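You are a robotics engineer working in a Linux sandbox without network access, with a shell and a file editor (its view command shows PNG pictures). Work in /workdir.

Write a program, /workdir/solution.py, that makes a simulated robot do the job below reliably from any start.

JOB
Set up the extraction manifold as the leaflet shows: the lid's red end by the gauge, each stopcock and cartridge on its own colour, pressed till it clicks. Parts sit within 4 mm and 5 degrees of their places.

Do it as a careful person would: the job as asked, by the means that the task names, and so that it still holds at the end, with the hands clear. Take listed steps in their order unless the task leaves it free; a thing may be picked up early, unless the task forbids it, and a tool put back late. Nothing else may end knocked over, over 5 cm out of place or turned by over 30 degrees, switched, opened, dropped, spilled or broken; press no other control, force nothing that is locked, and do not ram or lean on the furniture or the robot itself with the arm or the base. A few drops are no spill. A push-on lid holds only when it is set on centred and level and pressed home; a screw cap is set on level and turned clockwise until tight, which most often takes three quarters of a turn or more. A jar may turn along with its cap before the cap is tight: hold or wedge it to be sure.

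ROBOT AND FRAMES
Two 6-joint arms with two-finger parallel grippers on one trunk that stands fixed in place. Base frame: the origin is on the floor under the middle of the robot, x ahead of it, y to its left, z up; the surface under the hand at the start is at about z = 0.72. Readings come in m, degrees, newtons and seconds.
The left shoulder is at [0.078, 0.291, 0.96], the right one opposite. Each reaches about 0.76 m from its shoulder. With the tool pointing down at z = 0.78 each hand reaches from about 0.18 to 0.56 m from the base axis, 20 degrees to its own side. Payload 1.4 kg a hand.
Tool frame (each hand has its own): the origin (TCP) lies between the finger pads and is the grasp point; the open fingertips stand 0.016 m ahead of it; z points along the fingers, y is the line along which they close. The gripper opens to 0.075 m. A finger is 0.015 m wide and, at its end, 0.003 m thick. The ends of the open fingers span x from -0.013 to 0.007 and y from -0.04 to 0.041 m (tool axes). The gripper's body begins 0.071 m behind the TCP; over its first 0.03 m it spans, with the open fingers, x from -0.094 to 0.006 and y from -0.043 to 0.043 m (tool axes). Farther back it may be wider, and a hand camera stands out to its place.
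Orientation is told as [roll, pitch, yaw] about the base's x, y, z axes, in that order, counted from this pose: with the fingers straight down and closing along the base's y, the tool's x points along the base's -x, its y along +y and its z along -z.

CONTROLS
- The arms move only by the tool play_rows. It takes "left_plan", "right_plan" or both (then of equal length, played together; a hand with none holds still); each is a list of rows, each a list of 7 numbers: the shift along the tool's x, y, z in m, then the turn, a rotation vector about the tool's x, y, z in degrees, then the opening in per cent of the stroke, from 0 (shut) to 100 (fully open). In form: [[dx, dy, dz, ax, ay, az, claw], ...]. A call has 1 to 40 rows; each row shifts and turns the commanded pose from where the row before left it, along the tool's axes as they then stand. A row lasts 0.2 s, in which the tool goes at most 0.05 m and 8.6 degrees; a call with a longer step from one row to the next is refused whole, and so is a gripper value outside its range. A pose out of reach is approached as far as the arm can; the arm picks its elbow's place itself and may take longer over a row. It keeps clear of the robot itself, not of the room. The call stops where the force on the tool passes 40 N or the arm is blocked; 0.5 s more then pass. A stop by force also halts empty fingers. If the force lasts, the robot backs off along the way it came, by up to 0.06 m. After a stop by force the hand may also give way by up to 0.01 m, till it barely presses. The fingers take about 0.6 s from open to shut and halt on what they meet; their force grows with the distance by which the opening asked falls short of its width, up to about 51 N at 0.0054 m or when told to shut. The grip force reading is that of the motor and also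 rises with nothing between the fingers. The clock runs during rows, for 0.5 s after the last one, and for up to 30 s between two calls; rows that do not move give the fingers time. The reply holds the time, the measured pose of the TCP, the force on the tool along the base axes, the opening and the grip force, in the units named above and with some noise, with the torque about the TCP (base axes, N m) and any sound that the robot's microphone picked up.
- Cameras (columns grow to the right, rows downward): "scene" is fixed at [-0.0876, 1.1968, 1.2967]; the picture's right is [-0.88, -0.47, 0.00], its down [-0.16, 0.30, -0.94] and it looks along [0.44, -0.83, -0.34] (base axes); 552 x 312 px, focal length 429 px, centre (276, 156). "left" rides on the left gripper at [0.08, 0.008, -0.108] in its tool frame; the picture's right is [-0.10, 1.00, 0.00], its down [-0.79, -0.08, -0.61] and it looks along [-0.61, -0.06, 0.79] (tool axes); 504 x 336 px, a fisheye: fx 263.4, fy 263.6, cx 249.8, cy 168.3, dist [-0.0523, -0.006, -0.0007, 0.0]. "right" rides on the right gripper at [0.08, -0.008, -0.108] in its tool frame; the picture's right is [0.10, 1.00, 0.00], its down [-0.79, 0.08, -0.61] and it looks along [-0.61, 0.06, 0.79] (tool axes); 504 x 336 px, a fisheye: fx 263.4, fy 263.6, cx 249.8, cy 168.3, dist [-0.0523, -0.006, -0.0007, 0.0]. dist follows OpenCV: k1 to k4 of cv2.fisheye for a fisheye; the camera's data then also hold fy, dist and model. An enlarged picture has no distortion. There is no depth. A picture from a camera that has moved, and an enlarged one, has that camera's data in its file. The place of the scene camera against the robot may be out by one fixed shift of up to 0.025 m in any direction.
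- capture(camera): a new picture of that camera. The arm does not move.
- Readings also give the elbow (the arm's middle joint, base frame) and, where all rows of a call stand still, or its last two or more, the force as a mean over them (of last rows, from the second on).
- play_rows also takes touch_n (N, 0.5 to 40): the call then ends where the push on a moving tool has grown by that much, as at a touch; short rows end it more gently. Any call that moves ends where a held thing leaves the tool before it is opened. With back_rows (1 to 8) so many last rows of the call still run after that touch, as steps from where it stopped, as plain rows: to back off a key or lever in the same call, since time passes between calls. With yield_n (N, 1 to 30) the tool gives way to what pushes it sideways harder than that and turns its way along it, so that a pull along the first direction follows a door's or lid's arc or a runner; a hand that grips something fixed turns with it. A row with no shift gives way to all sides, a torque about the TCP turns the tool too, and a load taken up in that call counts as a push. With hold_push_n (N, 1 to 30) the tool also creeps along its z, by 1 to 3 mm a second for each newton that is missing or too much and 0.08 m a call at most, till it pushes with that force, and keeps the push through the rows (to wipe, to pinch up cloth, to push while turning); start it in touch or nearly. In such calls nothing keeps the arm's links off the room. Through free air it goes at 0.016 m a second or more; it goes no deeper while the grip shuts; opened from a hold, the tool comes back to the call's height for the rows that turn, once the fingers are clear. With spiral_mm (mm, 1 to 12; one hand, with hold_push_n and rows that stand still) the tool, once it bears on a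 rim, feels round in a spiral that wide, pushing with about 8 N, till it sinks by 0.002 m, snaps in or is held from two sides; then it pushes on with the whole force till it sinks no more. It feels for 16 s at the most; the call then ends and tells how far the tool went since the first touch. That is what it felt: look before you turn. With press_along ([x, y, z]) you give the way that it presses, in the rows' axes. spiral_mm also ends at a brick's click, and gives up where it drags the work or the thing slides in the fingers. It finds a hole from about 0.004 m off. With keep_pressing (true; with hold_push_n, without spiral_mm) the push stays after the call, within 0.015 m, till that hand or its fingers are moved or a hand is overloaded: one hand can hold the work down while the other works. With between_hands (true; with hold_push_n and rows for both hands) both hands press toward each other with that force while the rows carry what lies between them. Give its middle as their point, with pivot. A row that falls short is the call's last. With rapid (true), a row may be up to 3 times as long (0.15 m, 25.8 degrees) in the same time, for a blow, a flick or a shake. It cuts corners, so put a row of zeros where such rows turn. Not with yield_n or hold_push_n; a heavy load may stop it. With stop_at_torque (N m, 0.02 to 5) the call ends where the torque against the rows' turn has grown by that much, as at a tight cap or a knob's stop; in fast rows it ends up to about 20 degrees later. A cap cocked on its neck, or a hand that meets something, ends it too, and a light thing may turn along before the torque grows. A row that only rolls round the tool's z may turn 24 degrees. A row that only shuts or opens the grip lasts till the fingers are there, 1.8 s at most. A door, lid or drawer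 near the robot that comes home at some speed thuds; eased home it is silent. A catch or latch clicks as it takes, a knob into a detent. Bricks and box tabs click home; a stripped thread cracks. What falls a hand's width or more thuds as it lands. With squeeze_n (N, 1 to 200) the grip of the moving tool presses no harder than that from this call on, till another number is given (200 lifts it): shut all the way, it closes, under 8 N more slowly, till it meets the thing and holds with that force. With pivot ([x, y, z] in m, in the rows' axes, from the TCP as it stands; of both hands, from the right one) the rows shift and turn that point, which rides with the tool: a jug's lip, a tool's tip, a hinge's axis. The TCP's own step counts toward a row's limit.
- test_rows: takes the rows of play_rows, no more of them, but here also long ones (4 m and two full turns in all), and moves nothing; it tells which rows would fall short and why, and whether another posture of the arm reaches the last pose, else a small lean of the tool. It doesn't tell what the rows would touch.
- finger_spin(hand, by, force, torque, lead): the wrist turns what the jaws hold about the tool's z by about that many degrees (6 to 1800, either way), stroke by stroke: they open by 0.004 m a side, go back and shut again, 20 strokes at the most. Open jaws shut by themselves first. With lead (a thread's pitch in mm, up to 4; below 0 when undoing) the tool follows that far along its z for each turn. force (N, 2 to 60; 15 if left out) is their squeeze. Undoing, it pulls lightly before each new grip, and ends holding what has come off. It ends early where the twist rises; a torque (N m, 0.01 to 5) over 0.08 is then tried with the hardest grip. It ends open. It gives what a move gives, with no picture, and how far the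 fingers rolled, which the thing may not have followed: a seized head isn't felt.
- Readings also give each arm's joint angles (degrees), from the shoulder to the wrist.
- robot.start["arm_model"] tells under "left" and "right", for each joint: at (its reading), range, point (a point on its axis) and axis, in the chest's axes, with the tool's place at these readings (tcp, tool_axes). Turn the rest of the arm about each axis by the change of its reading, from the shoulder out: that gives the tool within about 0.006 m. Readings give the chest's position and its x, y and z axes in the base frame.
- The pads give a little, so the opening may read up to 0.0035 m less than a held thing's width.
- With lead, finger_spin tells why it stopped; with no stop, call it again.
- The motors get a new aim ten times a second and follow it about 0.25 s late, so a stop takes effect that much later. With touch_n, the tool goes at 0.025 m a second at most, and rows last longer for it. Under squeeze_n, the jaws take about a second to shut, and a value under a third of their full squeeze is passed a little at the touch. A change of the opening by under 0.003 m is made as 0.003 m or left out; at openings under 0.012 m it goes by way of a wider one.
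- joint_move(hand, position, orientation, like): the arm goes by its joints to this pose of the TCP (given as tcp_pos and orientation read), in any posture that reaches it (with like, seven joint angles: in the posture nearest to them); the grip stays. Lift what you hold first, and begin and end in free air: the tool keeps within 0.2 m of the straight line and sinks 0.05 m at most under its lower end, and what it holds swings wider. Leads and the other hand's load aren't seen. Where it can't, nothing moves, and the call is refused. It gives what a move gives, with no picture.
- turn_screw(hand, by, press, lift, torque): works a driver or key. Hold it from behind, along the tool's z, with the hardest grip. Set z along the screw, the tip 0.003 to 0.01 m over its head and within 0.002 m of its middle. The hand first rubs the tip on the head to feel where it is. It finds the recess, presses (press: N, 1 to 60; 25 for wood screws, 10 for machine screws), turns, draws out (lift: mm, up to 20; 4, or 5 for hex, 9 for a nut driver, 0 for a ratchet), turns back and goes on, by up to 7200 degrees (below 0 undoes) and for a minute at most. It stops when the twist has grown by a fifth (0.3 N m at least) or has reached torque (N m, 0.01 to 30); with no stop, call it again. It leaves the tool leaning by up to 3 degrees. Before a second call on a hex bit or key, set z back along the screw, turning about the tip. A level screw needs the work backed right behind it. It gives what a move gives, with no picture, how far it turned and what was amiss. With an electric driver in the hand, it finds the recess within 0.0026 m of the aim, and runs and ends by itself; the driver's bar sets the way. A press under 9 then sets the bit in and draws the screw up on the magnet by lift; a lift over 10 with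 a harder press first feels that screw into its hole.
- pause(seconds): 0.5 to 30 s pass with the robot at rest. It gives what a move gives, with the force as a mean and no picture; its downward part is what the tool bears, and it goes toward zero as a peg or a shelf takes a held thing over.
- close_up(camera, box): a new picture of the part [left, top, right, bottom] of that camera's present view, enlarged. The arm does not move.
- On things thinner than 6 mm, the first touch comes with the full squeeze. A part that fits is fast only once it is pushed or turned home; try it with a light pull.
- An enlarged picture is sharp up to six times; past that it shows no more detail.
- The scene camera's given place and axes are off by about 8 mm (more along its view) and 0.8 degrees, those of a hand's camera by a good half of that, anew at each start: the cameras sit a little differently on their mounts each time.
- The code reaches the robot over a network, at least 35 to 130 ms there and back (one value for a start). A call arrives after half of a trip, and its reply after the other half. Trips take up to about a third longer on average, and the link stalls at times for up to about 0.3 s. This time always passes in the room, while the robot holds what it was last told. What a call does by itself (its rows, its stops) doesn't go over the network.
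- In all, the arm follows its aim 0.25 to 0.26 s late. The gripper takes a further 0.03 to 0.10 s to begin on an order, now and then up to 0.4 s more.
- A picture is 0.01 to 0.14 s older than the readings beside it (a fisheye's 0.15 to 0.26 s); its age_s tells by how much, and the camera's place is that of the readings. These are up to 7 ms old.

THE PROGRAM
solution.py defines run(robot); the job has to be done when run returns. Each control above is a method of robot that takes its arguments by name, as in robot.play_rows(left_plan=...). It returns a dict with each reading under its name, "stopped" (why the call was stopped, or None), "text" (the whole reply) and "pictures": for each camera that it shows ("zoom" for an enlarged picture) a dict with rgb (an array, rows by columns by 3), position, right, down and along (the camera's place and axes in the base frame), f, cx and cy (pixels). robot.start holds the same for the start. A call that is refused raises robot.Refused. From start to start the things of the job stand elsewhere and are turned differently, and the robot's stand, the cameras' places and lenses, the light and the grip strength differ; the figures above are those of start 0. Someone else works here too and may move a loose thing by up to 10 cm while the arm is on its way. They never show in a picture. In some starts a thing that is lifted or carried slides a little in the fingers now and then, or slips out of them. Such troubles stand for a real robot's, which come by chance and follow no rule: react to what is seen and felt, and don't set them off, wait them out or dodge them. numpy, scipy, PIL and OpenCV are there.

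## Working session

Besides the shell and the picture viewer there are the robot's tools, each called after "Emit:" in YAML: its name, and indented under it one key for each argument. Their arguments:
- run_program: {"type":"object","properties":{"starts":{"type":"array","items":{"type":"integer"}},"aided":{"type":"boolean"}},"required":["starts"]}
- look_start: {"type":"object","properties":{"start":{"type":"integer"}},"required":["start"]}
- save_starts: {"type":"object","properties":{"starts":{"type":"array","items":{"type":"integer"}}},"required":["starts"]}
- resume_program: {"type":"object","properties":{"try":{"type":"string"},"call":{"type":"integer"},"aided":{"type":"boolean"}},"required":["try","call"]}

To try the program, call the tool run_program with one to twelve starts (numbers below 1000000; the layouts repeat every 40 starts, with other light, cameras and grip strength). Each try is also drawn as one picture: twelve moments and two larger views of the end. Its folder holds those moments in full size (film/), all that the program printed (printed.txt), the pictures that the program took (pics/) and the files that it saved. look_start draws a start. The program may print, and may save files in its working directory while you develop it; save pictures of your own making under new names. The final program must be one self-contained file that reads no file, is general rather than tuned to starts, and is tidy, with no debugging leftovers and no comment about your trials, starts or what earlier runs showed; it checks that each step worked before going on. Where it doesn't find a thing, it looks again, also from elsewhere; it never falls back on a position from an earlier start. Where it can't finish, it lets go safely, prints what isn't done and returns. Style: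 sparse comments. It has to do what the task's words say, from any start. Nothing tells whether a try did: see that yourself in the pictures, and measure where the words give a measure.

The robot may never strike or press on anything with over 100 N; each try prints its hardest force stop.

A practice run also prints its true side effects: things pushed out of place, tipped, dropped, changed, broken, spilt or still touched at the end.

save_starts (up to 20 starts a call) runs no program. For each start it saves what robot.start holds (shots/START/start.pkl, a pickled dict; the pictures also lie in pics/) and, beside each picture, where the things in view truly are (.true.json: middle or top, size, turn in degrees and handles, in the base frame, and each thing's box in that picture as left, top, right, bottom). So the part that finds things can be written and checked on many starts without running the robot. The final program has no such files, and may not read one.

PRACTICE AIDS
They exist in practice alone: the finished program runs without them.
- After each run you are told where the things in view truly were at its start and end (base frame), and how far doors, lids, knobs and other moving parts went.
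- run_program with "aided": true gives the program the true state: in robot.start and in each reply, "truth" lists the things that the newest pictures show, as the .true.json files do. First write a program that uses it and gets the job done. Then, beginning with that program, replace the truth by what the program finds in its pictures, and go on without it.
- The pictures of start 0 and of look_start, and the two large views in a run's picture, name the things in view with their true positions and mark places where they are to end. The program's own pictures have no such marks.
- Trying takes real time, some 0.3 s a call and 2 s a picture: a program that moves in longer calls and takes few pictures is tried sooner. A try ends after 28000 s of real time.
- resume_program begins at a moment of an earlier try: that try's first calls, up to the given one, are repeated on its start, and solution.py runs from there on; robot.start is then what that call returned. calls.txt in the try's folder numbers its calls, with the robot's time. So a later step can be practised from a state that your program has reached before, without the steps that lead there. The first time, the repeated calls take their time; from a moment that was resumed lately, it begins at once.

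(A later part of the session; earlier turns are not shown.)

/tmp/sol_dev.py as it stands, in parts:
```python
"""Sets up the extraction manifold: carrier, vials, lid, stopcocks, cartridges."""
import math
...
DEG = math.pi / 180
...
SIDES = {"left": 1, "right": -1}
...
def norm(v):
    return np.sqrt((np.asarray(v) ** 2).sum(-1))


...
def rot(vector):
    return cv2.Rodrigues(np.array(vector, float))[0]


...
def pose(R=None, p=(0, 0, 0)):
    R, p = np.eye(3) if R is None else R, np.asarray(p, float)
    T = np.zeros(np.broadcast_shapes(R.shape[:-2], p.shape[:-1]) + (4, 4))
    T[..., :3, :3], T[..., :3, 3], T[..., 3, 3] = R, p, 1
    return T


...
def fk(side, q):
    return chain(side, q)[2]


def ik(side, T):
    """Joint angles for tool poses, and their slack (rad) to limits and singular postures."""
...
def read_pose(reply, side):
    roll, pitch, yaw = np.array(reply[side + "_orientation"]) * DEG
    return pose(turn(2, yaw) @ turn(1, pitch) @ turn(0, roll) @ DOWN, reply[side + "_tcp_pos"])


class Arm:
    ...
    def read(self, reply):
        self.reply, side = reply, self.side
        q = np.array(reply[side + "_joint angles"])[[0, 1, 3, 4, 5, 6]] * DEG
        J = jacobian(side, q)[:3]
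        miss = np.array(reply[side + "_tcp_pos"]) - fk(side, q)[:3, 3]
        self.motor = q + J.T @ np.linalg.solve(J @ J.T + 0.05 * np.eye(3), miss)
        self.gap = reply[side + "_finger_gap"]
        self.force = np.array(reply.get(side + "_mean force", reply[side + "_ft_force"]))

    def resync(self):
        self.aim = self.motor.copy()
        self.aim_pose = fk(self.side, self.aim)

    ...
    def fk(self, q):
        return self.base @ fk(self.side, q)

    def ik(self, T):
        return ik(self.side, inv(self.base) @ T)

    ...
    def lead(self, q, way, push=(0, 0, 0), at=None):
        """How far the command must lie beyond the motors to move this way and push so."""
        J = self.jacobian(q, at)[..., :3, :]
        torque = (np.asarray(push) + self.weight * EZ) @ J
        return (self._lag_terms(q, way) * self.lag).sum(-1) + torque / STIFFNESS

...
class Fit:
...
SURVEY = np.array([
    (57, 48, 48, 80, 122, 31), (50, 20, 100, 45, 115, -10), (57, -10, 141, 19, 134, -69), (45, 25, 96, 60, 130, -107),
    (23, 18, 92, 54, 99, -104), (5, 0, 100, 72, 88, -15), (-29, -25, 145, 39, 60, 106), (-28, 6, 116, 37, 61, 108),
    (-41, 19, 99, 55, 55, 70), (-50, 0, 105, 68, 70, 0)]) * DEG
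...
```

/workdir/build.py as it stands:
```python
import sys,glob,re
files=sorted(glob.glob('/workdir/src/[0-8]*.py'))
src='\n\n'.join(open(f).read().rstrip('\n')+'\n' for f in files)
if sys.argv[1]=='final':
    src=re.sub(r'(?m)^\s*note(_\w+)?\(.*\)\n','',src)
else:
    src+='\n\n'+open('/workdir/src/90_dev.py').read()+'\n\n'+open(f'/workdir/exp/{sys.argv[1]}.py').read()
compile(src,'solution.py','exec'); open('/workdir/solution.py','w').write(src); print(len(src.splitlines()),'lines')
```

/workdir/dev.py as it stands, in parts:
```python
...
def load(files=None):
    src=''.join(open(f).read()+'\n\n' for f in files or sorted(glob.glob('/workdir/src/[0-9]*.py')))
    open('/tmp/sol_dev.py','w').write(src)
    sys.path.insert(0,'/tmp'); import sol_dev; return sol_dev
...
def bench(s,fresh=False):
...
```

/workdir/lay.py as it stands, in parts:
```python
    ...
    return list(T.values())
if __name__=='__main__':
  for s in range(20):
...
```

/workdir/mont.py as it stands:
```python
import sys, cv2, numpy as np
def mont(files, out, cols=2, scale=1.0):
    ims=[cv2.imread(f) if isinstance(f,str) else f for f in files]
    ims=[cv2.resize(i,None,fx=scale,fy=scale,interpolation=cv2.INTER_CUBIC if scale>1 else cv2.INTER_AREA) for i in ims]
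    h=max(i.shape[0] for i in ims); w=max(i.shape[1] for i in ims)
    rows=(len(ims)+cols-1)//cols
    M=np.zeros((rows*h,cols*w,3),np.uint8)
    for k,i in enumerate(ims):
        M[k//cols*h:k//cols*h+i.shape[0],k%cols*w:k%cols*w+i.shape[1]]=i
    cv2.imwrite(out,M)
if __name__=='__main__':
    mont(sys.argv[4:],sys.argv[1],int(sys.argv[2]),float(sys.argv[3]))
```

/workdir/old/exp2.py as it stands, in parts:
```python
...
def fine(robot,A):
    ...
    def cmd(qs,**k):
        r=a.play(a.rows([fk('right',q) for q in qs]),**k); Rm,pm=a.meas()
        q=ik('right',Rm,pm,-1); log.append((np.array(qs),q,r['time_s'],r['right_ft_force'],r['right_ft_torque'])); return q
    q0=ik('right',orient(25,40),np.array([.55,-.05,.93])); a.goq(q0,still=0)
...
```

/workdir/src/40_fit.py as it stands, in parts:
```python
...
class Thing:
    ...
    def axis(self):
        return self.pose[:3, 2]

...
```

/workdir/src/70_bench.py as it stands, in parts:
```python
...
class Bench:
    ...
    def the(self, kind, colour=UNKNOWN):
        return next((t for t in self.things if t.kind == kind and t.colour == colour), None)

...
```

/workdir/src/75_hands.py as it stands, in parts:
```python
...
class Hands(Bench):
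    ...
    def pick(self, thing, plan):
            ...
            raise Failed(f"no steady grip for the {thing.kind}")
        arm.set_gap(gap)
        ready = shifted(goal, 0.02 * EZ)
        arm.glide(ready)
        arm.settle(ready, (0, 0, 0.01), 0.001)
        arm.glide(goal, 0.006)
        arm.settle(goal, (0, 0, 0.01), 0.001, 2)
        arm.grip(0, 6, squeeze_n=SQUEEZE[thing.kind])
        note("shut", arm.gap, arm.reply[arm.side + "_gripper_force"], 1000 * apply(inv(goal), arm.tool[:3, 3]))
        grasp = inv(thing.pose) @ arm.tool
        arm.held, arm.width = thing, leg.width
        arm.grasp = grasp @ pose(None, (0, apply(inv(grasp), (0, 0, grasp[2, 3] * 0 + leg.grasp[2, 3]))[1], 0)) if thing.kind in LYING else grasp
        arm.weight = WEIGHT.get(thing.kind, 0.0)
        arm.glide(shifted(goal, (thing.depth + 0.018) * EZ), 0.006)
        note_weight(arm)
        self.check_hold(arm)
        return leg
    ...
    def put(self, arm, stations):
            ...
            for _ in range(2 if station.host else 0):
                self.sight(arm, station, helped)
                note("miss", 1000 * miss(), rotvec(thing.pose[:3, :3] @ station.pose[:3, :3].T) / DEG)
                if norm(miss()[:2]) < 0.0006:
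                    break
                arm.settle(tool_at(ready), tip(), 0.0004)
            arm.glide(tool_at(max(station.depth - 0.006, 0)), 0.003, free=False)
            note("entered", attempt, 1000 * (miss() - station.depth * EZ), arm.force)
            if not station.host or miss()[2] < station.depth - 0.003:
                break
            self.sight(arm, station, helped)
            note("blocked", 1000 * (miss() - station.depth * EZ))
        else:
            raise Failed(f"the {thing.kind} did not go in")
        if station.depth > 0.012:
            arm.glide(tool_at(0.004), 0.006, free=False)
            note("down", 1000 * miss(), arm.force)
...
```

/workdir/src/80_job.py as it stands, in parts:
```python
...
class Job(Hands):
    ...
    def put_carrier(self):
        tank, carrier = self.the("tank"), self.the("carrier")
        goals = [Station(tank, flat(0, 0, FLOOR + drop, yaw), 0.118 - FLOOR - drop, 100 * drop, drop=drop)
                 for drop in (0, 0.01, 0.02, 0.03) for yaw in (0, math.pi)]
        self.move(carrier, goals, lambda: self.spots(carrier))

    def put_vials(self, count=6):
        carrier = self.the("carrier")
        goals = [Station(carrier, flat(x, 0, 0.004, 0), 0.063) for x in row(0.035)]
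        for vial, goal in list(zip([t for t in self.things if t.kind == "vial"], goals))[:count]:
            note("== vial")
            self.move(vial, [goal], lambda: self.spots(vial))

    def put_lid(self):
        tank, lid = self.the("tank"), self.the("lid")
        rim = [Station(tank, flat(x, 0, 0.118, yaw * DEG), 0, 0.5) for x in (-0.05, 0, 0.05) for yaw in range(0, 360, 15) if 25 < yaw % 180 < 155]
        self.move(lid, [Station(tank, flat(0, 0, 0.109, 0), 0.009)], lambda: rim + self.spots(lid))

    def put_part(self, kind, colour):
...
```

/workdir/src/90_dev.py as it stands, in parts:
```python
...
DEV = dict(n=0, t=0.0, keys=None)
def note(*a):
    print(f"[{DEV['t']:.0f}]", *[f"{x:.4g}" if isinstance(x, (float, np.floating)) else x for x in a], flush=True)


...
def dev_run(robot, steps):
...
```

```bash
cd /workdir; cat > mock.py <<'E'
# kinematic stand-in for the robot: checks logic and planning only
from dev import *
import sol_dev as M
class Robot:
    def __init__(s,job):
        s.job=job; s.T={a.side:a.aim_pose.copy() for a in job.arms}; s.t=0; s.pics=0; s.calls=0; s.gap={k:.075 for k in SIDES}; s.width=None
    def reply(s):
        r={'stopped':None,'text':'click','time_s':s.t}
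        for a in s.job.arms:
            q,_=ik(a.side,s.T[a.side]); q=q-a.lead(q,a.way); k=a.side
            r[k+'_joint angles']=np.insert(q,2,0)/DEG; r[k+'_tcp_pos']=fk(k,q)[:3,3]; r[k+'_finger_gap']=s.gap[k]; r[k+'_ft_force']=np.zeros(3); r[k+'_gripper_force']=0; r[k+'_ft_torque']=np.zeros(3)
        return r
    def play_rows(s,left_plan=None,right_plan=None,**k):
        for side,p in(('left',left_plan),('right',right_plan)):
            if p:
                assert len(p)<=40
                for r in p:
                    assert norm(r[:3])<=.05 and norm(r[3:6])<=8.6
                    s.T[side]=s.T[side]@pose(rot(np.array(r[3:6])*DEG),r[:3])
                s.gap[side]=p[-1][6]*.00075 or s.width; n=len(p)
        s.t+=.2*n+.5; s.calls+=1; return s.reply()
def job_for(s,quiet=True):
    B=bench(s); J=Job.__new__(Job); J.__dict__.update(B.__dict__)
    for a,q in zip(J.arms,(SURVEY[-1],SURVEY[0])): a.motor=q.copy(); a.resync(); a.gap=.075
    R=J.robot=Robot(J)
    for a in J.arms: a.robot=R
    def zoom(arm,*a): R.pics+=1; return types.SimpleNamespace(lens=types.SimpleNamespace(centre=0))
    J.zoom=zoom
    J.refit=lambda thing,views,*a,**k: Fit(replace(thing),.8,100,np.eye(6),np.zeros((len(views),2)))
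    M.note_reply=lambda r:M.DEV.update(t=r['time_s']); M.note_weight=lambda a:None
    orig=M.route
    def rt(*a,**k):
        leg=orig(*a,**k)
        if leg: R.width=leg.width
        return leg
    M.route=rt
    if quiet: M.note=lambda *a:None
    return J
if __name__=='__main__':
    J=job_for(int(sys.argv[1]),False)
    J.put_carrier(); J.put_vials(1); J.put_lid(); J.put_part('stopcock',3); J.put_part('cartridge',3); print(J.robot.pics,J.robot.calls,time.process_time())
E
python3 mock.py 0 2>&1 | grep -v "settle\|arrived\|press\|miss" | tail -60
```

```text
[0] leg left 0.9162 20 [-5.41  0.   71.92] 0.032 [0.52 0.14 0.73]
[0] travel left 15 [ -4.01  48.24  63.32  65.74 109.59  77.94]
[4] leg left 0.9162 20 [-5.41  0.   71.92] 0.032 [0.52 0.14 0.73]
[9] shut 0.032 0 [0.07 0.16 0.03]
[11] seat 0.2802 0 0
[11] travel right 30 [-50. -22. 112.  75.  90.   0.]
[18] travel left 24 [19.38 42.78 58.42 61.24 96.22 19.07]
[23] watch right 0.02766 [-0.06 -0.21  0.15]
[23] travel right 25 [15.89 59.07 63.79 29.46 28.02 76.45]
[33] entered 0 [-1.21  0.35 -6.11] [0. 0. 0.]
[37] down [-0.47  0.13  3.88] [0. 0. 0.]
[40] eased [-0.87  0.34 -0.45] [0. 0. 0.]
[46] == vial
[46] leg left 0.05513 -0 [ 0.57  2.13 93.  ] 0.016 [0.43 0.14 0.73]
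[46] travel left 11 [  8.87  20.62 106.27  54.47  89.68   5.1 ]
[49] leg left 0.05513 -0 [ 0.57  2.13 93.  ] 0.016 [0.43 0.14 0.73]
[54] shut 0.016 0 [ 0.31 -0.01 -0.01]
[56] seat 0.0275 82.5 0
[56] travel left 14 [22.53 43.73 61.74 75.85 89.36  0.67]
[60] watch right 0.1527 [-0.07 -0.28  0.2 ]
[60] travel right 11 [14.35 39.34 84.04 45.12 33.22 33.09]
[66] entered 0 [-0.39  0.1  -5.92] [0. 0. 0.]
[69] down [-0.42  0.11  4.04] [0. 0. 0.]
[72] eased [-0.37  0.09  0.1 ] [0. 0. 0.]
[76] leg right 5.434 50 [ 9.55 -0.   32.  ] 0.028 [0.47 0.14 0.84]
[76] travel right 28 [ 26.4   71.21  37.17  47.57 134.08  56.03]
[82] leg right 5.434 50 [ 9.55 -0.   32.  ] 0.028 [0.47 0.14 0.84]
[88] shut 0.028 0 [ 0.11 -0.04  0.06]
[90] seat 0.5964 -90 0
[90] travel left 22 [-50. -22. 112.  75.  90.   0.]
[95] travel right 41 [ 38.64  56.38  52.21  35.94  52.23 -38.87]
[104] watch left 0.0525 [-0.28  0.07  0.2 ]
[104] travel left 13 [ -7.66 -27.04 137.28  32.31  59.46  45.39]
[110] entered 0 [-0.25 -0.29 -0.27] [0. 0. 0.]
[110] blocked [-0.25 -0.29 -0.27]
[117] entered 1 [-0.25 -0.29 -0.27] [0. 0. 0.]
[117] blocked [-0.25 -0.29 -0.27]
[123] entered 2 [-0.25 -0.29 -0.27] [0. 0. 0.]
[123] blocked [-0.25 -0.29 -0.27]
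[129] entered 3 [-0.25 -0.29 -0.27] [0. 0. 0.]
[129] blocked [-0.25 -0.29 -0.27]
Traceback (most recent call last):
  File "/workdir/mock.py", line 41, in <module>
    J.put_carrier(); J.put_vials(1); J.put_lid(); J.put_part('stopcock',3); J.put_part('cartridge',3); print(J.robot.pics,J.robot.calls,time.process_time())
                                     ~~~~~~~~~^^
  File "/tmp/sol_dev.py", line 1886, in put_lid
    self.move(lid, [Station(tank, flat(0, 0, 0.109, 0), 0.009)], lambda: rim + self.spots(lid))
    ~~~~~~~~~^^^^^^^^^^^^^^^^^^^^^^^^^^^^^^^^^^^^^^^^^^^^^^^^^^^^^^^^^^^^^^^^^^^^^^^^^^^^^^^^^^
  File "/tmp/sol_dev.py", line 1863, in move
    self.put(leg.arm, goals if leg.station in goals else [leg.station])
    ~~~~~~~~^^^^^^^^^^^^^^^^^^^^^^^^^^^^^^^^^^^^^^^^^^^^^^^^^^^^^^^^^^^
  File "/tmp/sol_dev.py", line 1829, in put
    raise Failed(f"the {thing.kind} did not go in")
sol_dev.Failed: the lid did not go in
```

```bash
cd /workdir; sed -i 's/if not station.host or miss()\[2\] < station.depth - 0.003:/if not station.depth or miss()[2] < station.depth - 0.003:/' src/75_hands.py
python3 mock.py 0 2>&1 | grep -v "settle\|arrived\|press\|miss" | tail -32
cat >> src/90_dev.py <<'E'


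def start_number(robot):
    import glob
    here = np.array(robot.start["left_tcp_pos"] + robot.start["right_tcp_pos"])
    best = (9, None)
    for f in glob.glob("/workdir/shots/*/start.pkl"):
        s = pickle.load(open(f, "rb"))
        best = min(best, (norm(np.array(s["left_tcp_pos"] + s["right_tcp_pos"]) - here), int(f.split("/")[-2])))
    note("start", best, os.getcwd())
    return best[1]
E
cat > exp/a.py <<'E'
def run(robot):
    try:
        s = start_number(robot)
    except Exception as e:
        print(e, os.getcwd()); s = None
    def steps(job):
        if s in (0, 2, None):
            job.put_carrier()
            job.put_vials(2)
            job.put_lid()
        else:
            job.put_lid()
            for c in (3, 4, 5):
                part = job.the("stopcock", c)
                if part.axis[2] > 0.7:
                    job.put_part("stopcock", c)
                    job.put_part("cartridge", c)
    dev_run(robot, steps)
E
python3 build.py a
```

```text
[136] shut 0.028 0 [ 0.05 -0.14 -0.05]
[137] seat 0.2227 0 0
[137] travel left 20 [18.2  56.95 41.01 73.87 92.66 18.67]
[142] watch right 0.02892 [-0.06 -0.21  0.15]
[142] travel right 25 [15.89 59.07 63.79 29.46 28.02 76.45]
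[152] entered 0 [-1.46  0.19 -6.04] [0. 0. 0.]
[155] eased [-2.03  0.44 -0.3 ] [0. 0. 0.]
[158] == stopcock 3
[158] leg left 0.09387 45 [ -4.77 -11.53  35.36] 0.013 [0.54 0.14 0.85]
[158] travel right 25 [-50. -22. 112.  75.  90.   0.]
[164] travel left 17 [ 59.68  36.47 103.48   2.86 114.94  29.95]
[168] leg left 0.09387 45 [ -4.77 -11.53  35.36] 0.013 [0.54 0.14 0.85]
[173] shut 0.013 0 [ 0.15  0.08 -0.01]
[175] seat 0.0279 -90 0
[175] travel left 17 [ 17.01  23.1  101.5   11.8   86.22  -3.09]
[179] watch right 0.06789 [-0.11 -0.19  0.15]
[179] travel right 25 [ 18.12  41.32  95.27  -4.63  39.09 100.75]
[188] entered 0 [-0.11  0.   -6.04] [0. 0. 0.]
[191] eased [-0.07 -0.01 -0.05] [0. 0. 0.]
[194] == cartridge 3
[194] leg right 2.131 90 [ 8.8 -0.  26. ] 0.015 [0.54 0.14 0.88]
[194] travel right 31 [  2.71  42.53  91.87  43.71  90.09 -27.28]
[201] leg right 2.131 90 [ 8.8 -0.  26. ] 0.015 [0.54 0.14 0.88]
[206] shut 0.015 0 [0.25 0.12 0.06]
[208] seat 0.02751 -15 0
[208] travel left 23 [-50. -22. 112.  75.  90.   0.]
[213] travel right 27 [ 31.91  53.63  83.61 -46.56  46.24   0.86]
[219] watch left 0.1482 [-0.19  0.11  0.15]
[219] travel left 16 [-12.93  13.73 112.57  21.35  41.32  58.2 ]
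[226] entered 0 [-0.09 -0.02 -6.11] [0. 0. 0.]
[229] eased [-0.03  0.03  0.16] [0. 0. 0.]
42 88 8.159290046
1990 lines
```

Emit:
run_program:
  starts: [0,2,6,7]

```text
start 0: the program ran to its end; ended at 200 s after 141 calls; force stops 0; side effects: spe vial5 is still touched; picture: runs/010_start0/film.png
truly, at the start (base frame, m): vacuum tank middle [0.518, 0.132, 0.779], turned 0.0 degrees; vial carrier middle [0.533, 0.354, 0.753], turned -98.0 degrees; collection vial middle [0.32, 0.447, 0.773], turned -79.0 degrees; collection vial middle [0.328, 0.408, 0.773], turned -79.0 degrees; collection vial middle [0.335, 0.369, 0.773], turned -79.0 degrees; collection vial middle [0.343, 0.329, 0.773], turned -79.0 degrees; collection vial middle [0.351, 0.29, 0.773], turned -79.0 degrees; collection vial middle [0.358, 0.251, 0.773], turned -79.0 degrees; manifold lid middle [0.638, -0.128, 0.736], turned 140.0 degrees; red stopcock middle [0.407, -0.112, 0.728], turned -39.0 degrees; orange stopcock middle [0.329, 0.094, 0.728], turned -88.0 degrees; yellow stopcock middle [0.386, -0.321, 0.728], turned 159.0 degrees; green stopcock middle [0.365, -0.105, 0.749], turned -90.0 degrees; blue stopcock middle [0.302, -0.007, 0.728], turned 24.0 degrees; purple stopcock middle [0.413, -0.228, 0.728], turned -49.0 degrees; red cartridge middle [0.468, -0.028, 0.763], turned -89.0 degrees
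truly, at the end (base frame, m): vacuum tank middle [0.518, 0.132, 0.779], turned 0.0 degrees; vial carrier middle [0.529, 0.143, 0.762], turned -179.0 degrees; collection vial middle [0.32, 0.447, 0.773], turned -79.0 degrees; collection vial middle [0.328, 0.408, 0.773], turned -79.0 degrees; collection vial middle [0.336, 0.369, 0.773], turned -79.0 degrees; collection vial middle [0.343, 0.329, 0.773], turned -79.0 degrees; collection vial middle [0.351, 0.29, 0.773], turned -79.0 degrees; collection vial middle [0.437, 0.175, 0.844], turned 148.0 degrees; manifold lid middle [0.638, -0.128, 0.736], turned 140.0 degrees; red stopcock middle [0.407, -0.112, 0.728], turned -39.0 degrees; orange stopcock middle [0.329, 0.094, 0.728], turned -88.0 degrees; green stopcock middle [0.365, -0.105, 0.749], turned -90.0 degrees; blue stopcock middle [0.302, -0.007, 0.728], turned 24.0 degrees; purple stopcock middle [0.413, -0.228, 0.728], turned -49.0 degrees; red cartridge middle [0.468, -0.028, 0.763], turned -89.0 degrees; orange cartridge middle [0.498, -0.302, 0.729], turned -152.0 degrees
rier q0.39 n921 [-0.21 -0.35  0.6 ] [-0.12 -0.03 -0.06] sd [0.02 0.07 0.13] shift [-0.71  1.84]
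[185] fit28 sight vial q0.23 n442 [0.15 1.4  2.07] [ 0.23  0.26 31.38] sd [0.07 0.17 0.31] shift [ 0.01 -0.18]
[185] miss [ 0.5  -0.13 69.52] [-0.05  0.04  0.02]
[188] entered 2 [-1.42  0.54  1.75] [ 3.92 -3.33  9.56]
[188] fit29 host carrier q0.39 n916 [-0.3  -0.18 -0.6 ] [ 0.24  0.04 -0.08] sd [0.02 0.08 0.12] shift [2.17 1.61]
[188] fit30 sight vial q0.26 n445 [ 1.11 -0.12 -1.1 ] [ 0.11 -1.9  50.19] sd [0.06 0.16 0.3 ] shift [ 0.02 -0.36]
[188] blocked [1.35 0.94 1.22]
[196] settle 2 [-1.91  2.49  0.49] [-0.   -0.14  0.1   0.21  0.15  2.11]
[196] fit31 host carrier q0.38 n947 [-0.58  0.4   1.06] [ 0.3  -0.31 -0.02] sd [0.05 0.08 0.14] shift [-1.37  1.65]
[196] fit32 sight vial q0.25 n446 [ 0.57 -0.12  0.8 ] [-0.69 -0.43 40.14] sd [0.18 0.11 0.38] shift [-0.19  0.8 ]
[196] miss [-0.62  1.2  68.71] [-0.94 -0.09 42.27]
[200] settle 2 [-7.83 28.38 -0.46] [ 0.05 -0.13  0.42 -0.54 -0.01 44.85]
[200] fit33 host carrier q0.36 n903 [-0.07  0.21 -0.45] [-0.08  0.13  0.24] sd [0.05 0.08 0.17] shift [ 1.85 -1.43]
[200] fit34 sight vial q0.26 n429 [0.06 0.75 0.93] [ 0.23  0.1  35.95] sd [0.15 0.11 0.34] shift [-0.06  0.86]
[200] miss [-7.96 29.97 68.72] [-0.2  -1.41 80.49]
Traceback (most recent call last):
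  File "solution.py", line 1956, in dev_run
    steps(job)
    ~~~~~^^^^^
  File "solution.py", line 1981, in steps
    job.put_vials(2)
    ~~~~~~~~~~~~~^^^
  File "solution.py", line 1877, in put_vials
    self.move(vial, [goal], lambda: self.spots(vial))
    ~~~~~~~~~^^^^^^^^^^^^^^^^^^^^^^^^^^^^^^^^^^^^^^^^
  File "solution.py", line 1859, in move
    self.put(leg.arm, goals if leg.station in goals else [leg.station])
    ~~~~~~~~^^^^^^^^^^^^^^^^^^^^^^^^^^^^^^^^^^^^^^^^^^^^^^^^^^^^^^^^^^^
  File "solution.py", line 1817, in put
    arm.settle(tool_at(ready), tip(), 0.0004)
    ~~~~~~~~~~^^^^^^^^^^^^^^^^^^^^^^^^^^^^^^^
  File "solution.py", line 337, in settle
    self.send([aim] * 3)
    ~~~~~~~~~^^^^^^^^^^^
  File "solution.py", line 313, in send
    return play({self: self.rows(aims)}, **options)
  File "solution.py", line 378, in play
    reply = next(iter(plans)).robot.play_rows(**named, **options)
Refused: row 1 steps farther than a row can; nothing moved
[200] cpu 18.13

start 2: the program ran to its end; ended at 79 s after 46 calls; force stops 0; side effects: none; picture: runs/010_start2/film.png
truly, at the start (base frame, m): vacuum tank middle [0.429, 0.156, 0.779], turned 175.0 degrees; vial carrier middle [0.544, 0.439, 0.753], turned 88.0 degrees; collection vial middle [0.347, 0.463, 0.773], turned -59.0 degrees; collection vial middle [0.367, 0.428, 0.773], turned -59.0 degrees; collection vial middle [0.387, 0.394, 0.773], turned -59.0 degrees; collection vial middle [0.408, 0.36, 0.773], turned -59.0 degrees; collection vial middle [0.428, 0.325, 0.773], turned -59.0 degrees; collection vial middle [0.449, 0.291, 0.773], turned -59.0 degrees; manifold lid middle [0.64, -0.184, 0.736], turned -168.0 degrees; red stopcock middle [0.365, -0.145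, 0.749], turned -90.0 degrees; orange stopcock middle [0.308, 0.046, 0.728], turned -74.0 degrees; yellow stopcock middle [0.334, -0.31, 0.728], turned 29.0 degrees; green stopcock middle [0.297, -0.037, 0.728], turned 64.0 degrees; blue stopcock middle [0.365, -0.065, 0.749], turned -90.0 degrees; purple stopcock middle [0.316, -0.223, 0.728], turned -61.0 degrees; red cartridge middle [0.474, -0.084, 0.763], turned -93.0 degrees
truly, at the end (base frame, m): vacuum tank middle [0.429, 0.156, 0.779], turned 175.0 degrees; vial carrier middle [0.606, 0.445, 0.753], turned 75.0 degrees; collection vial middle [0.347, 0.463, 0.773], turned -59.0 degrees; collection vial middle [0.367, 0.428, 0.773], turned -59.0 degrees; collection vial middle [0.387, 0.394, 0.773], turned -59.0 degrees; collection vial middle [0.408, 0.36, 0.773], turned -59.0 degrees; collection vial middle [0.428, 0.325, 0.773], turned -59.0 degrees; collection vial middle [0.449, 0.291, 0.773], turned -59.0 degrees; manifold lid middle [0.64, -0.184, 0.736], turned -168.0 degrees; red stopcock middle [0.365, -0.145, 0.749], turned -90.0 degrees; orange stopcock middle [0.308, 0.046, 0.728], turned -74.0 degrees; yellow stopcock middle [0.334, -0.31, 0.728], turned 29.0 degrees; green stopcock middle [0.297, -0.037, 0.728], turned 64.0 degrees; blue stopcock middle [0.365, -0.065, 0.749], turned -90.0 degrees; purple stopcock middle [0.316, -0.223, 0.728], turned -61.0 degrees; red cartridge middle [0.474, -0.084, 0.763], turned -93.0 degrees
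-50.2]
right_ft_force: [2.9, -3.3, 1.4]
right_mean force: [2.53, -3.52, 2.22]
right_ft_torque: [-0.01, 0.11, -0.06]
right_finger_gap: 0.0749
right_gripper_force: 0.1
right_joint angles: [-50.5, -0.6, 0.0, 104.5, 68.4, 69.8, -0.3]
right_elbow: [0.071, -0.313, 1.224]
left joints allow a turn about the tool's z of: [150.0, -90.0]
right joints allow a turn about the tool's z of: [120.0, -120.0]
chest position: [-0.0001, 0.0002, 0.9599]
chest axes: [[1.0, 0.0, 0.0], [0.0, 1.0, 0.0], [0.0, 0.0, 1.0]]
[39] things 24 /workdir/runs/010_start2
[39] leg left 0.6647 10 [-3.63  0.   71.71] 0.032 [0.42 0.14 0.73]
[39] travel left 15 [-16.71  64.73  32.26  80.35  99.6   70.42]
[56] arrived [ 0.12  0.05 -0.14  0.04 -0.08 -0.3 ]
[56] fit1 spot carrier q0.80 n264 [-0.57 -0.01  1.65] [ 0.04 -0.06  0.04] sd [0.07 0.25 0.34]
[56] leg left 0.6569 10 [-3.63  0.   71.71] 0.032 [0.42 0.14 0.73]
[62] settle 2 [1.33 1.53 3.35] [-0.08 -0.31 -0.16 -0.04  0.1  -0.12]
[66] settle 1 [2.18 1.82 0.49] [-0.03  0.19 -0.49 -0.13  0.28  0.18]
[68] shut 0.0318 56.4 [-2.5  -3.33 -0.68]
[69] weight 2.915 [-0.03 -0.56 -0.14  0.11 -0.06  0.  ] [-0.58  0.28 -5.2 ]
[69] fit2 hold carrier q0.75 n195 [ 3.09 -1.01 -0.1 ] [ 0.4  -0.37 -0.03] sd [0.06 0.26 0.22]
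[69] seat 0.1774 180 0
[69] travel right 30 [-50. -22. 112.  75.  90.   0.]
[76] arrived [ 0.01  0.1  -0.38  0.1  -0.08 -0.06]
[76] travel left 25 [22.34 28.39 80.36 62.14 92.44 17.52]
[79] STOPPED stopped in row 6 (left hand): the held thing left the tool; the commanded pose is now the measured one
[79] KEY stopped in row 6 (left hand) the held thing left the tool; the commanded pose is now the measured one
Traceback (most recent call last):
  File "solution.py", line 1956, in dev_run
    steps(job)
    ~~~~~^^^^^
  File "solution.py", line 1980, in steps
    job.put_carrier()
    ~~~~~~~~~~~~~~~^^
  File "solution.py", line 1870, in put_carrier
    self.move(carrier, goals, lambda: self.spots(carrier))
    ~~~~~~~~~^^^^^^^^^^^^^^^^^^^^^^^^^^^^^^^^^^^^^^^^^^^^^
  File "solution.py", line 1859, in move
    self.put(leg.arm, goals if leg.station in goals else [leg.station])
    ~~~~~~~~^^^^^^^^^^^^^^^^^^^^^^^^^^^^^^^^^^^^^^^^^^^^^^^^^^^^^^^^^^^
  File "solution.py", line 1802, in put
    self.travel(arm, arm.ik(tool_at(station.lift))[0])
    ~~~~~~~~~~~^^^^^^^^^^^^^^^^^^^^^^^^^^^^^^^^^^^^^^^
  File "solution.py", line 1654, in travel
    raise Failed("the arm was stopped on its way")
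<run_path>.Failed: the arm was stopped on its way
[79] cpu 14.25

start 6: the program ran to its end; ended at 116 s after 61 calls; force stops 0; side effects: none; picture: runs/010_start6/film.png
truly, at the start (base frame, m): vacuum tank middle [0.562, 0.094, 0.779], turned 91.0 degrees; vial carrier middle [0.586, 0.396, 0.753], turned 97.0 degrees; collection vial middle [0.395, 0.442, 0.773], turned -78.0 degrees; collection vial middle [0.404, 0.403, 0.773], turned -78.0 degrees; collection vial middle [0.412, 0.364, 0.773], turned -78.0 degrees; collection vial middle [0.421, 0.325, 0.773], turned -78.0 degrees; collection vial middle [0.429, 0.286, 0.773], turned -78.0 degrees; collection vial middle [0.437, 0.246, 0.773], turned -78.0 degrees; manifold lid middle [0.659, -0.206, 0.736], turned -99.0 degrees; red stopcock middle [0.356, -0.187, 0.728], turned -43.0 degrees; orange stopcock middle [0.367, 0.038, 0.726], turned -68.0 degrees; yellow stopcock middle [0.356, -0.311, 0.728], turned 110.0 degrees; green stopcock middle [0.415, -0.155, 0.749], turned -90.0 degrees; blue stopcock middle [0.415, -0.115, 0.749], turned -90.0 degrees; purple stopcock middle [0.405, -0.303, 0.726], turned 86.0 degrees; red cartridge middle [0.52, -0.12, 0.763], turned -87.0 degrees
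truly, at the end (base frame, m): vacuum tank middle [0.562, 0.094, 0.779], turned 91.0 degrees; vial carrier middle [0.586, 0.396, 0.753], turned 97.0 degrees; collection vial middle [0.395, 0.442, 0.773], turned -78.0 degrees; collection vial middle [0.412, 0.364, 0.773], turned -78.0 degrees; collection vial middle [0.421, 0.325, 0.773], turned -78.0 degrees; collection vial middle [0.429, 0.286, 0.773], turned -78.0 degrees; collection vial middle [0.437, 0.246, 0.773], turned -78.0 degrees; manifold lid middle [0.332, 0.205, 0.736], turned -89.0 degrees; red stopcock middle [0.356, -0.187, 0.728], turned -43.0 degrees; orange stopcock middle [0.367, 0.038, 0.726], turned -68.0 degrees; yellow stopcock middle [0.356, -0.311, 0.728], turned 110.0 degrees; green stopcock middle [0.415, -0.155, 0.749], turned -90.0 degrees; blue stopcock middle [0.415, -0.115, 0.749], turned -90.0 degrees; purple stopcock middle [0.405, -0.303, 0.726], turned 86.0 degrees; red cartridge middle [0.52, -0.12, 0.763], turned -87.0 degrees; orange cartridge middle [0.525, -0.24, 0.763], turned -87.0 degrees
.0, 1.0, 0.0], [0.0, 0.0, 1.0]]
[41] things 24 /workdir/runs/010_start6
[41] leg right 6.552 30 [ 7.02 -2.   38.04] 0.028 [0.32 0.2  0.72]
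[41] travel right 24 [  4.97  68.25  36.26  55.33  64.24 -74.52]
[61] arrived [-0.39  0.98 -2.08  0.26 -0.12 -0.07]
[61] fit1 spot lid q0.84 n244 [ 0.54  2.14 -0.57] [-0.04  0.1   0.12] sd [0.07 0.27 0.26]
[61] leg right 6.59 30 [ 7.02 -2.   38.04] 0.028 [0.32 0.2  0.72]
[68] settle 2 [-3.   -0.18 -4.27] [0.01 0.17 0.44 0.02 0.   0.23]
[72] settle 1 [4.73 0.98 1.6 ] [ 0.06  0.17 -0.37 -0.84  0.02 -0.06]
[74] shut 0.0295 57.4 [-1.28 -2.66  0.43]
[76] weight 2.726 [-0.08 -1.07 -0.28  0.05  0.58  0.07] [-1.05  0.   -6.22]
[76] fit2 hold lid q0.25 n331 [ 0.99 -1.16 -0.56] [ 0.23 -0.42 -0.74] sd [0.14 0.43 0.25]
[76] seat 0.4826 -90 0
[76] travel right 31 [ 64.16  54.4   76.75  16.18  87.8  -28.92]
[83] arrived [ 0.62  0.37 -0.02  1.28  0.2   0.41]
[88] settle 2 [0.62 4.15 3.75] [-0.02 -0.23 -0.14 -0.45 -0.41 -0.08]
[90] entered 0 [0.85 4.62 9.41] [-0.63 -1.02  4.12]
[91] press 0 [0.84 4.59 9.33] [-1.33 -1.05  4.94]
[93] press 3 [-0.07  4.17  8.25] [-1.49 -2.56  6.99]
[95] press 6 [-1.04  4.02  7.37] [-1.67 -2.74  9.93]
[96] eased [0.47 4.91 9.22] [-1.94 -3.67  4.93]
[99] fit3 after lid q0.28 n295 [3.11 0.54 5.13] [-0.   -0.02 -1.47] sd [0.13 0.43 0.29]
[99] leg left 0.9637 -10 [ 0.19  0.   34.82] 0.028 [0.54 0.1  0.83]
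[99] travel right 43 [-50. -22. 112.  75.  90.   0.]
[110] arrived [ 0.1  -0.52 -0.11 -0.12  0.39  0.08]
[110] travel left 28 [ 33.8   21.55 119.77  44.61  97.98 -55.83]
[116] arrived [-0.25 -0.13  0.17  0.01 -0.13  0.04]
[116] fit4 spot lid q0.08 n291 [-0.01  1.89  0.21] [ 0.   -0.   -0.51] sd [0.24 0.56 1.22]
Traceback (most recent call last):
  File "solution.py", line 1956, in dev_run
    steps(job)
    ~~~~~^^^^^
  File "solution.py", line 1984, in steps
    job.put_lid()
    ~~~~~~~~~~~^^
  File "solution.py", line 1882, in put_lid
    self.move(lid, [Station(tank, flat(0, 0, 0.109, 0), 0.009)], lambda: rim + self.spots(lid))
    ~~~~~~~~~^^^^^^^^^^^^^^^^^^^^^^^^^^^^^^^^^^^^^^^^^^^^^^^^^^^^^^^^^^^^^^^^^^^^^^^^^^^^^^^^^^
  File "solution.py", line 1858, in move
    leg = self.pick(thing, lambda: route(thing, goals, relays, self.arms, self.space(thing)))
  File "solution.py", line 1737, in pick
    self.spot(arm, thing)
    ~~~~~~~~~^^^^^^^^^^^^
  File "solution.py", line 1699, in spot
    raise Failed(f"the {thing.kind} is not where it was")
<run_path>.Failed: the lid is not where it was
[116] cpu 16.65

start 7: the program ran to its end; ended at 58 s after 34 calls; force stops 0; side effects: none; picture: runs/010_start7/film.png
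truly, at the start (base frame, m): vacuum tank middle [0.448, 0.201, 0.779], turned 1.0 degrees; vial carrier middle [0.564, 0.427, 0.753], turned -96.0 degrees; collection vial middle [0.426, 0.541, 0.773], turned -92.0 degrees; collection vial middle [0.424, 0.501, 0.773], turned -92.0 degrees; collection vial middle [0.423, 0.462, 0.773], turned -92.0 degrees; collection vial middle [0.421, 0.422, 0.773], turned -92.0 degrees; collection vial middle [0.419, 0.382, 0.773], turned -92.0 degrees; collection vial middle [0.417, 0.342, 0.773], turned -92.0 degrees; manifold lid middle [0.652, -0.129, 0.736], turned -155.0 degrees; red stopcock middle [0.294, -0.15, 0.728], turned -27.0 degrees; orange stopcock middle [0.403, 0.041, 0.726], turned -46.0 degrees; yellow stopcock middle [0.336, -0.248, 0.726], turned -126.0 degrees; green stopcock middle [0.365, -0.105, 0.749], turned -90.0 degrees; blue stopcock middle [0.505, 0.046, 0.728], turned 44.0 degrees; purple stopcock middle [0.365, -0.185, 0.749], turned -90.0 degrees; red cartridge middle [0.48, -0.052, 0.763], turned -90.0 degrees
truly, at the end (base frame, m): vacuum tank middle [0.448, 0.201, 0.779], turned 1.0 degrees; vial carrier middle [0.564, 0.427, 0.753], turned -96.0 degrees; collection vial middle [0.426, 0.541, 0.773], turned -92.0 degrees; collection vial middle [0.424, 0.501, 0.773], turned -92.0 degrees; collection vial middle [0.423, 0.462, 0.773], turned -92.0 degrees; collection vial middle [0.421, 0.422, 0.773], turned -92.0 degrees; collection vial middle [0.419, 0.382, 0.773], turned -92.0 degrees; collection vial middle [0.417, 0.342, 0.773], turned -92.0 degrees; manifold lid middle [0.657, -0.192, 0.736], turned -158.0 degrees; red stopcock middle [0.294, -0.15, 0.728], turned -27.0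 degrees; orange stopcock middle [0.403, 0.041, 0.726], turned -46.0 degrees; green stopcock middle [0.365, -0.105, 0.749], turned -90.0 degrees; blue stopcock middle [0.505, 0.046, 0.728], turned 44.0 degrees; purple stopcock middle [0.365, -0.185, 0.749], turned -90.0 degrees; red cartridge middle [0.48, -0.052, 0.763], turned -90.0 degrees; orange cartridge middle [0.479, -0.172, 0.763], turned -90.0 degrees
[0] start (np.float64(0.0), 7) /workdir/runs/010_start7
[4] TEXT time_s: 4.4
left_tcp_pos: [0.3572, -0.0416, 0.9451]
left_orientation: [26.0, -20.0, -29.4]
left_ft_force: [-2.2, 3.3, -0.6]
left_mean force: [-2.37, 4.84, -1.3]
left_ft_torque: [-0.07, 0.08, -0.04]
left_finger_gap: 0.0749
left_gripper_force: 0.1
left_joint angles: [57.7, 48.9, 0.0, 45.6, 81.2, 122.1, 31.7]
left_elbow: [0.1769, 0.1151, 1.1339]
right_tcp_pos: [0.2696, -0.461, 0.9873]
right_orientation: [20.5, -7.6, -50.1]
right_ft_force: [3.3, -3.1, 2.1]
right_mean force: [2.88, -3.07, 2.17]
right_ft_torque: [-0.05, 0.07, 0.06]
right_finger_gap: 0.0749
right_gripper_force: 0.1
right_joint angles: [-50.2, -0.3, 0.0, 104.7, 68.0, 69.5, -0.1]
right_elbow: [0.0721, -0.3141, 1.2237]
left joints allow a turn about the tool's z of: [150.0, -80.0]
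right joints allow a turn about the tool's z of: [120.0, -120.0]
chest position: [0.0001, -0.0002, 0.9599]
chest axes: [[1.0, 0.0, 0.0], [0.0, 1.0, 0.0], [0.0, 0.0, 1.0]]
[39] things 24 /workdir/runs/010_start7
[39] leg right 4.81 40 [ 8.41 -0.   33.29] 0.028 [0.39 0.22 0.84]
[39] travel right 18 [16.46 57.71 61.82 21.44 83.77 -7.06]
[58] arrived [-0.45  1.12 -0.67  0.75 -0.18 -0.09]
[58] fit1 spot lid q0.24 n251 [-8.17 -2.48  2.76] [ 0.    0.03 -0.77] sd [1.04 0.5  0.32]
Traceback (most recent call last):
  File "solution.py", line 1956, in dev_run
    steps(job)
    ~~~~~^^^^^
  File "solution.py", line 1984, in steps
    job.put_lid()
    ~~~~~~~~~~~^^
  File "solution.py", line 1882, in put_lid
    self.move(lid, [Station(tank, flat(0, 0, 0.109, 0), 0.009)], lambda: rim + self.spots(lid))
    ~~~~~~~~~^^^^^^^^^^^^^^^^^^^^^^^^^^^^^^^^^^^^^^^^^^^^^^^^^^^^^^^^^^^^^^^^^^^^^^^^^^^^^^^^^^
  File "solution.py", line 1858, in move
    leg = self.pick(thing, lambda: route(thing, goals, relays, self.arms, self.space(thing)))
  File "solution.py", line 1737, in pick
    self.spot(arm, thing)
    ~~~~~~~~~^^^^^^^^^^^^
  File "solution.py", line 1699, in spot
    raise Failed(f"the {thing.kind} is not where it was")
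<run_path>.Failed: the lid is not where it was
[58] cpu 14.73
```

```bash
cd /workdir; sed -n '/things 24/,$p' runs/010_start0/printed.txt | head -75 | cut -c1-170; python3 mont.py v/a.png 4 0.75 runs/010_start6/f00*.jpg runs/010_start7/f001*.jpg runs/010_start0/f00[1-3]*.jpg
```

```text
[40] things 24 /workdir/runs/010_start0
[40] leg left 0.9161 20 [-5.41  0.   71.92] 0.032 [0.52 0.14 0.73]
[40] travel left 15 [ -4.14  48.01  63.78  65.25 109.56  77.92]
[57] arrived [ 0.34  0.44 -0.6   0.15 -0.19 -0.04]
[57] fit1 spot carrier q0.79 n236 [-1.35  1.06 -0.75] [ 0.   -0.07 -0.04] sd [0.09 0.32 0.36]
[57] leg left 0.9147 20 [-5.41  0.   71.92] 0.032 [0.52 0.14 0.73]
[63] settle 2 [-0.75 -0.02  0.88] [-0.05  0.02 -0.27  0.54 -0.09  0.26]
[68] settle 1 [-1.53 -0.26 -2.64] [-0.09  0.1   0.43 -0.28 -0.27  0.16]
[70] shut 0.0318 51.1 [1.05 0.58 2.11]
[71] weight 2.714 [ 0.05 -0.64  0.39 -0.49  0.15  0.02] [-0.88  0.07 -4.95]
[71] fit2 hold carrier q0.78 n215 [-0.84 -0.3  -0.09] [ 0.24 -0.19 -0.17] sd [0.07 0.23 0.15]
[71] seat 0.4297 0 0
[71] travel right 30 [-50. -22. 112.  75.  90.   0.]
[78] arrived [-0.06  0.16 -0.14  0.22 -0.18 -0.24]
[78] travel left 24 [19.3  43.23 58.15 61.39 96.31 19.58]
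[84] arrived [-0.2   0.1   0.06  0.35 -0.48 -0.18]
[84] watch right 0.02752 [-0.06 -0.21  0.15]
[84] travel right 26 [16.   59.19 63.65 29.23 28.06 76.51]
[90] arrived [ 0.44  0.49 -0.53  0.32  0.46  0.21]
[90] fit3 host tank q0.26 n170 [4.46 0.6  0.56] [-0.    0.03 -0.38] sd [0.4  0.42 0.66] shift [0.32 0.09]
[90] fit4 sight carrier q0.41 n638 [ 0.1   0.01 -0.28] [0.14 0.07 0.08] sd [0.17 0.07 0.14] shift [-1.51  0.53]
[96] settle 2 [ 3.34 -0.7   5.21] [-0.04 -0.19 -0.72  0.13 -0.05 -0.29]
[96] fit5 host tank q0.39 n187 [-0.71 -0.7  -0.47] [-0.03  0.07  0.18] sd [0.4  0.18 0.37] shift [ 0.07 -0.28]
[96] fit6 sight carrier q0.69 n661 [ 0.18 -0.04  0.16] [ 0.13 -0.01 -0.09] sd [0.16 0.07 0.13] shift [3.21 2.01]
[96] miss [  4.3    0.06 119.83] [-0.04 -0.81 -0.52]
[100] settle 2 [-0.15 -1.4  -1.8 ] [-0.01  0.33 -0.18 -0.   -0.38 -0.05]
[100] fit7 host tank q0.41 n193 [-0.33 -0.74 -0.13] [ 0.03 -0.03 -0.03] sd [0.41 0.17 0.32] shift [ 0.3  -0.57]
[100] fit8 sight carrier q0.67 n666 [ 0.08  0.03 -0.07] [ 0.1  -0.05  0.01] sd [0.15 0.07 0.13] shift [3.64 1.12]
[100] miss [  0.26  -0.6  112.27] [-0.21  0.23 -0.11]
[104] settle 2 [0.29 0.29 0.2 ] [-0.04 -0.05  0.05 -0.08 -0.04 -0.19]
[106] entered 0 [-1.63 -0.19 -5.96] [ 1.   -0.12  0.88]
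[111] down [-1.73  0.99  3.91] [ 1.15 -0.09  0.18]
[112] press 0 [-0.19  1.11 -0.22] [ 0.91 -0.19  0.18]
[114] press 3 [-0.94  0.44 -2.25] [-0.2   0.28  2.72]
[116] press 6 [-1.42  0.63 -2.79] [-6.83  2.81  3.93]
[117] eased [-0.98  0.02  1.31] [-3.41  1.35 -3.89]
[123] fit9 after carrier q0.91 n437 [-1.62  0.29 -1.37] [ 0.08 -0.05  0.36] sd [0.17 0.03 0.24]
[123] == vial
[123] leg left 0.05509 -0 [ 0.84  2.03 93.  ] 0.016 [0.44 0.14 0.73]
[123] travel left 11 [  9.64  20.43 106.7   53.97  89.7   -1.57]
[126] arrived [ 0.01 -0.15  0.28 -0.11 -0.3   0.08]
[126] fit10 spot vial q0.55 n332 [ 5.82 -1.29 -0.91] [  0.59  -5.49 -41.42] sd [0.41 0.13 0.97]
[126] leg left 0.05507 -0 [-0.84  2.03 93.  ] 0.016 [0.44 0.14 0.73]
[126] travel left 5 [  8.94  16.04 112.15  47.54  89.19   1.33]
[128] arrived [ 0.21  0.18 -0.16  0.26 -0.07  0.56]
[128] fit11 spot vial q0.51 n360 [ 0.32  0.24 -1.08] [ 0.1  -0.56  0.13] sd [0.46 0.11 0.95]
[128] leg left 0.05508 -0 [-0.84  2.03 93.  ] 0.016 [0.44 0.14 0.73]
[132] settle 1 [ 0.68 -0.07 -0.19] [ 0.01 -0.12  0.18 -0.37  0.02 -0.03]
[134] settle 0 [-0.13 -0.46  0.25] [ 0.02 -0.1   0.06 -0.03 -0.19 -0.25]
[136] shut 0.015 22.1 [ 1.2  -0.31  0.62]
[139] weight -0.2391 [ 0.04 -0.2   0.25 -0.26 -0.02 -0.22] [-0.34 -0.4  -3.11]
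[139] fit12 hold vial q0.01 n298 [-0.03 -0.12  1.65] [-2.89 -1.2  19.87] sd [1.7  0.39 2.28]
[139] seat 0.02748 45 0
[139] travel left 14 [22.31 44.17 61.2  75.72 89.26  0.1 ]
[142] arrived [ 0.08  0.63 -0.63  0.52 -0.43 -0.19]
[142] watch right 0.1517 [-0.07 -0.28  0.2 ]
[142] travel right 14 [14.29 40.15 82.76 45.6  33.26 32.87]
[146] arrived [ 0.13  0.02  0.48 -0.11  0.27 -0.04]
[146] fit13 host carrier q0.35 n1090 [ 0.27  0.72 -3.22] [0.11 0.02 0.38] sd [0.08 0.03 0.17] shift [ 2.66 -1.83]
[146] fit14 sight vial q0.27 n432 [ 0.72 -1.14  0.7 ] [-1.19  0.64 34.91] sd [0.13 0.07 0.26] shift [0.19 0.93]
[153] settle 2 [ 0.69 -0.31  0.19] [ 0.   -0.05  0.02 -0.15  0.06  0.39]
[153] fit15 host carrier q0.40 n1108 [-1.05 -1.44  1.11] [-0.06 -0.76  0.04] sd [0.02 0.05 0.13] shift [ 1.15 -1.86]
[153] fit16 sight vial q0.26 n436 [-0.46 -0.13  1.58] [-0.97  0.13 38.25] sd [0.09 0.14 0.29] shift [-0.37  0.48]
[153] miss [ 0.98  0.38 69.82] [-1.13  0.68 38.6 ]
[158] settle 2 [-0.28  0.77  0.37] [ 0.06 -0.   -0.04  0.13  0.24  0.28]
[158] fit17 host carrier q0.38 n944 [-1.69 -0.37 -1.06] [ 0.2   0.69 -0.24] sd [0.02 0.07 0.13] shift [2.98 1.18]
[158] fit18 sight vial q0.22 n434 [0.   0.28 0.89] [-0.72  0.44  9.5 ] sd [0.05 0.14 0.27] shift [-0.45 -1.3 ]
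[158] miss [ 1.78  0.67 68.38] [ 0.05 -0.74  0.46]
[162] settle 2 [-2.38  0.82 -1.07] [-0.01  0.01  0.23  0.14 -0.09  0.28]
[164] entered 0 [-1.3   0.65  1.75] [ 0.57 -1.34  5.95]
[164] fit19 host carrier q0.39 n908 [ 0.31  0.98 -0.79] [-0.24  0.11  0.25] sd [0.02 0.08 0.13] shift [ 0.48 -1.15]
[164] fit20 sight vial q0.24 n446 [0.49 0.67 0.47] [ 0.63 -0.73 20.32] sd [0.07 0.16 0.33] shift [-0.16  0.18]
[164] blocked [-1.56  0.18  2.37]
[170] settle 2 [ 0.75  1.12 -0.26] [-0.06 -0.    0.1  -0.12  0.18 -0.2 ]
[170] fit21 host carrier q0.39 n943 [ 0.04 -0.09  0.47] [ 0.11 -0.04  0.04] sd [0.02 0.07 0.13] shift [-0.8   0.07]
```

View /workdir/v/a.png

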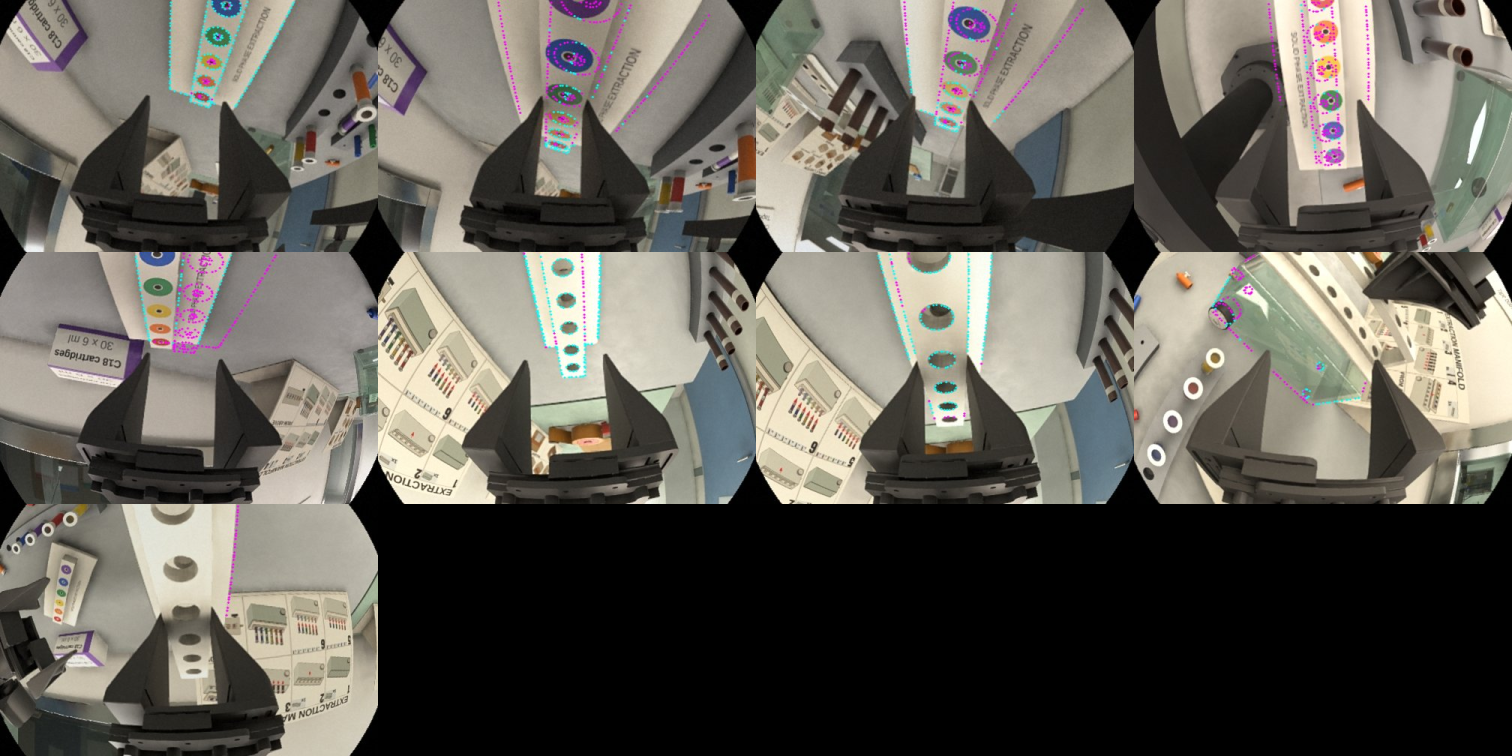

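```bash
cd /workdir; python3 mont.py v/b.png 4 0.75 runs/010_start0/f00[79]*.jpg runs/010_start0/f01[0-2]*.jpg runs/010_start0/f01[5-6]*.jpg runs/010_start0/f020*.jpg
```

```text
(no output)
```

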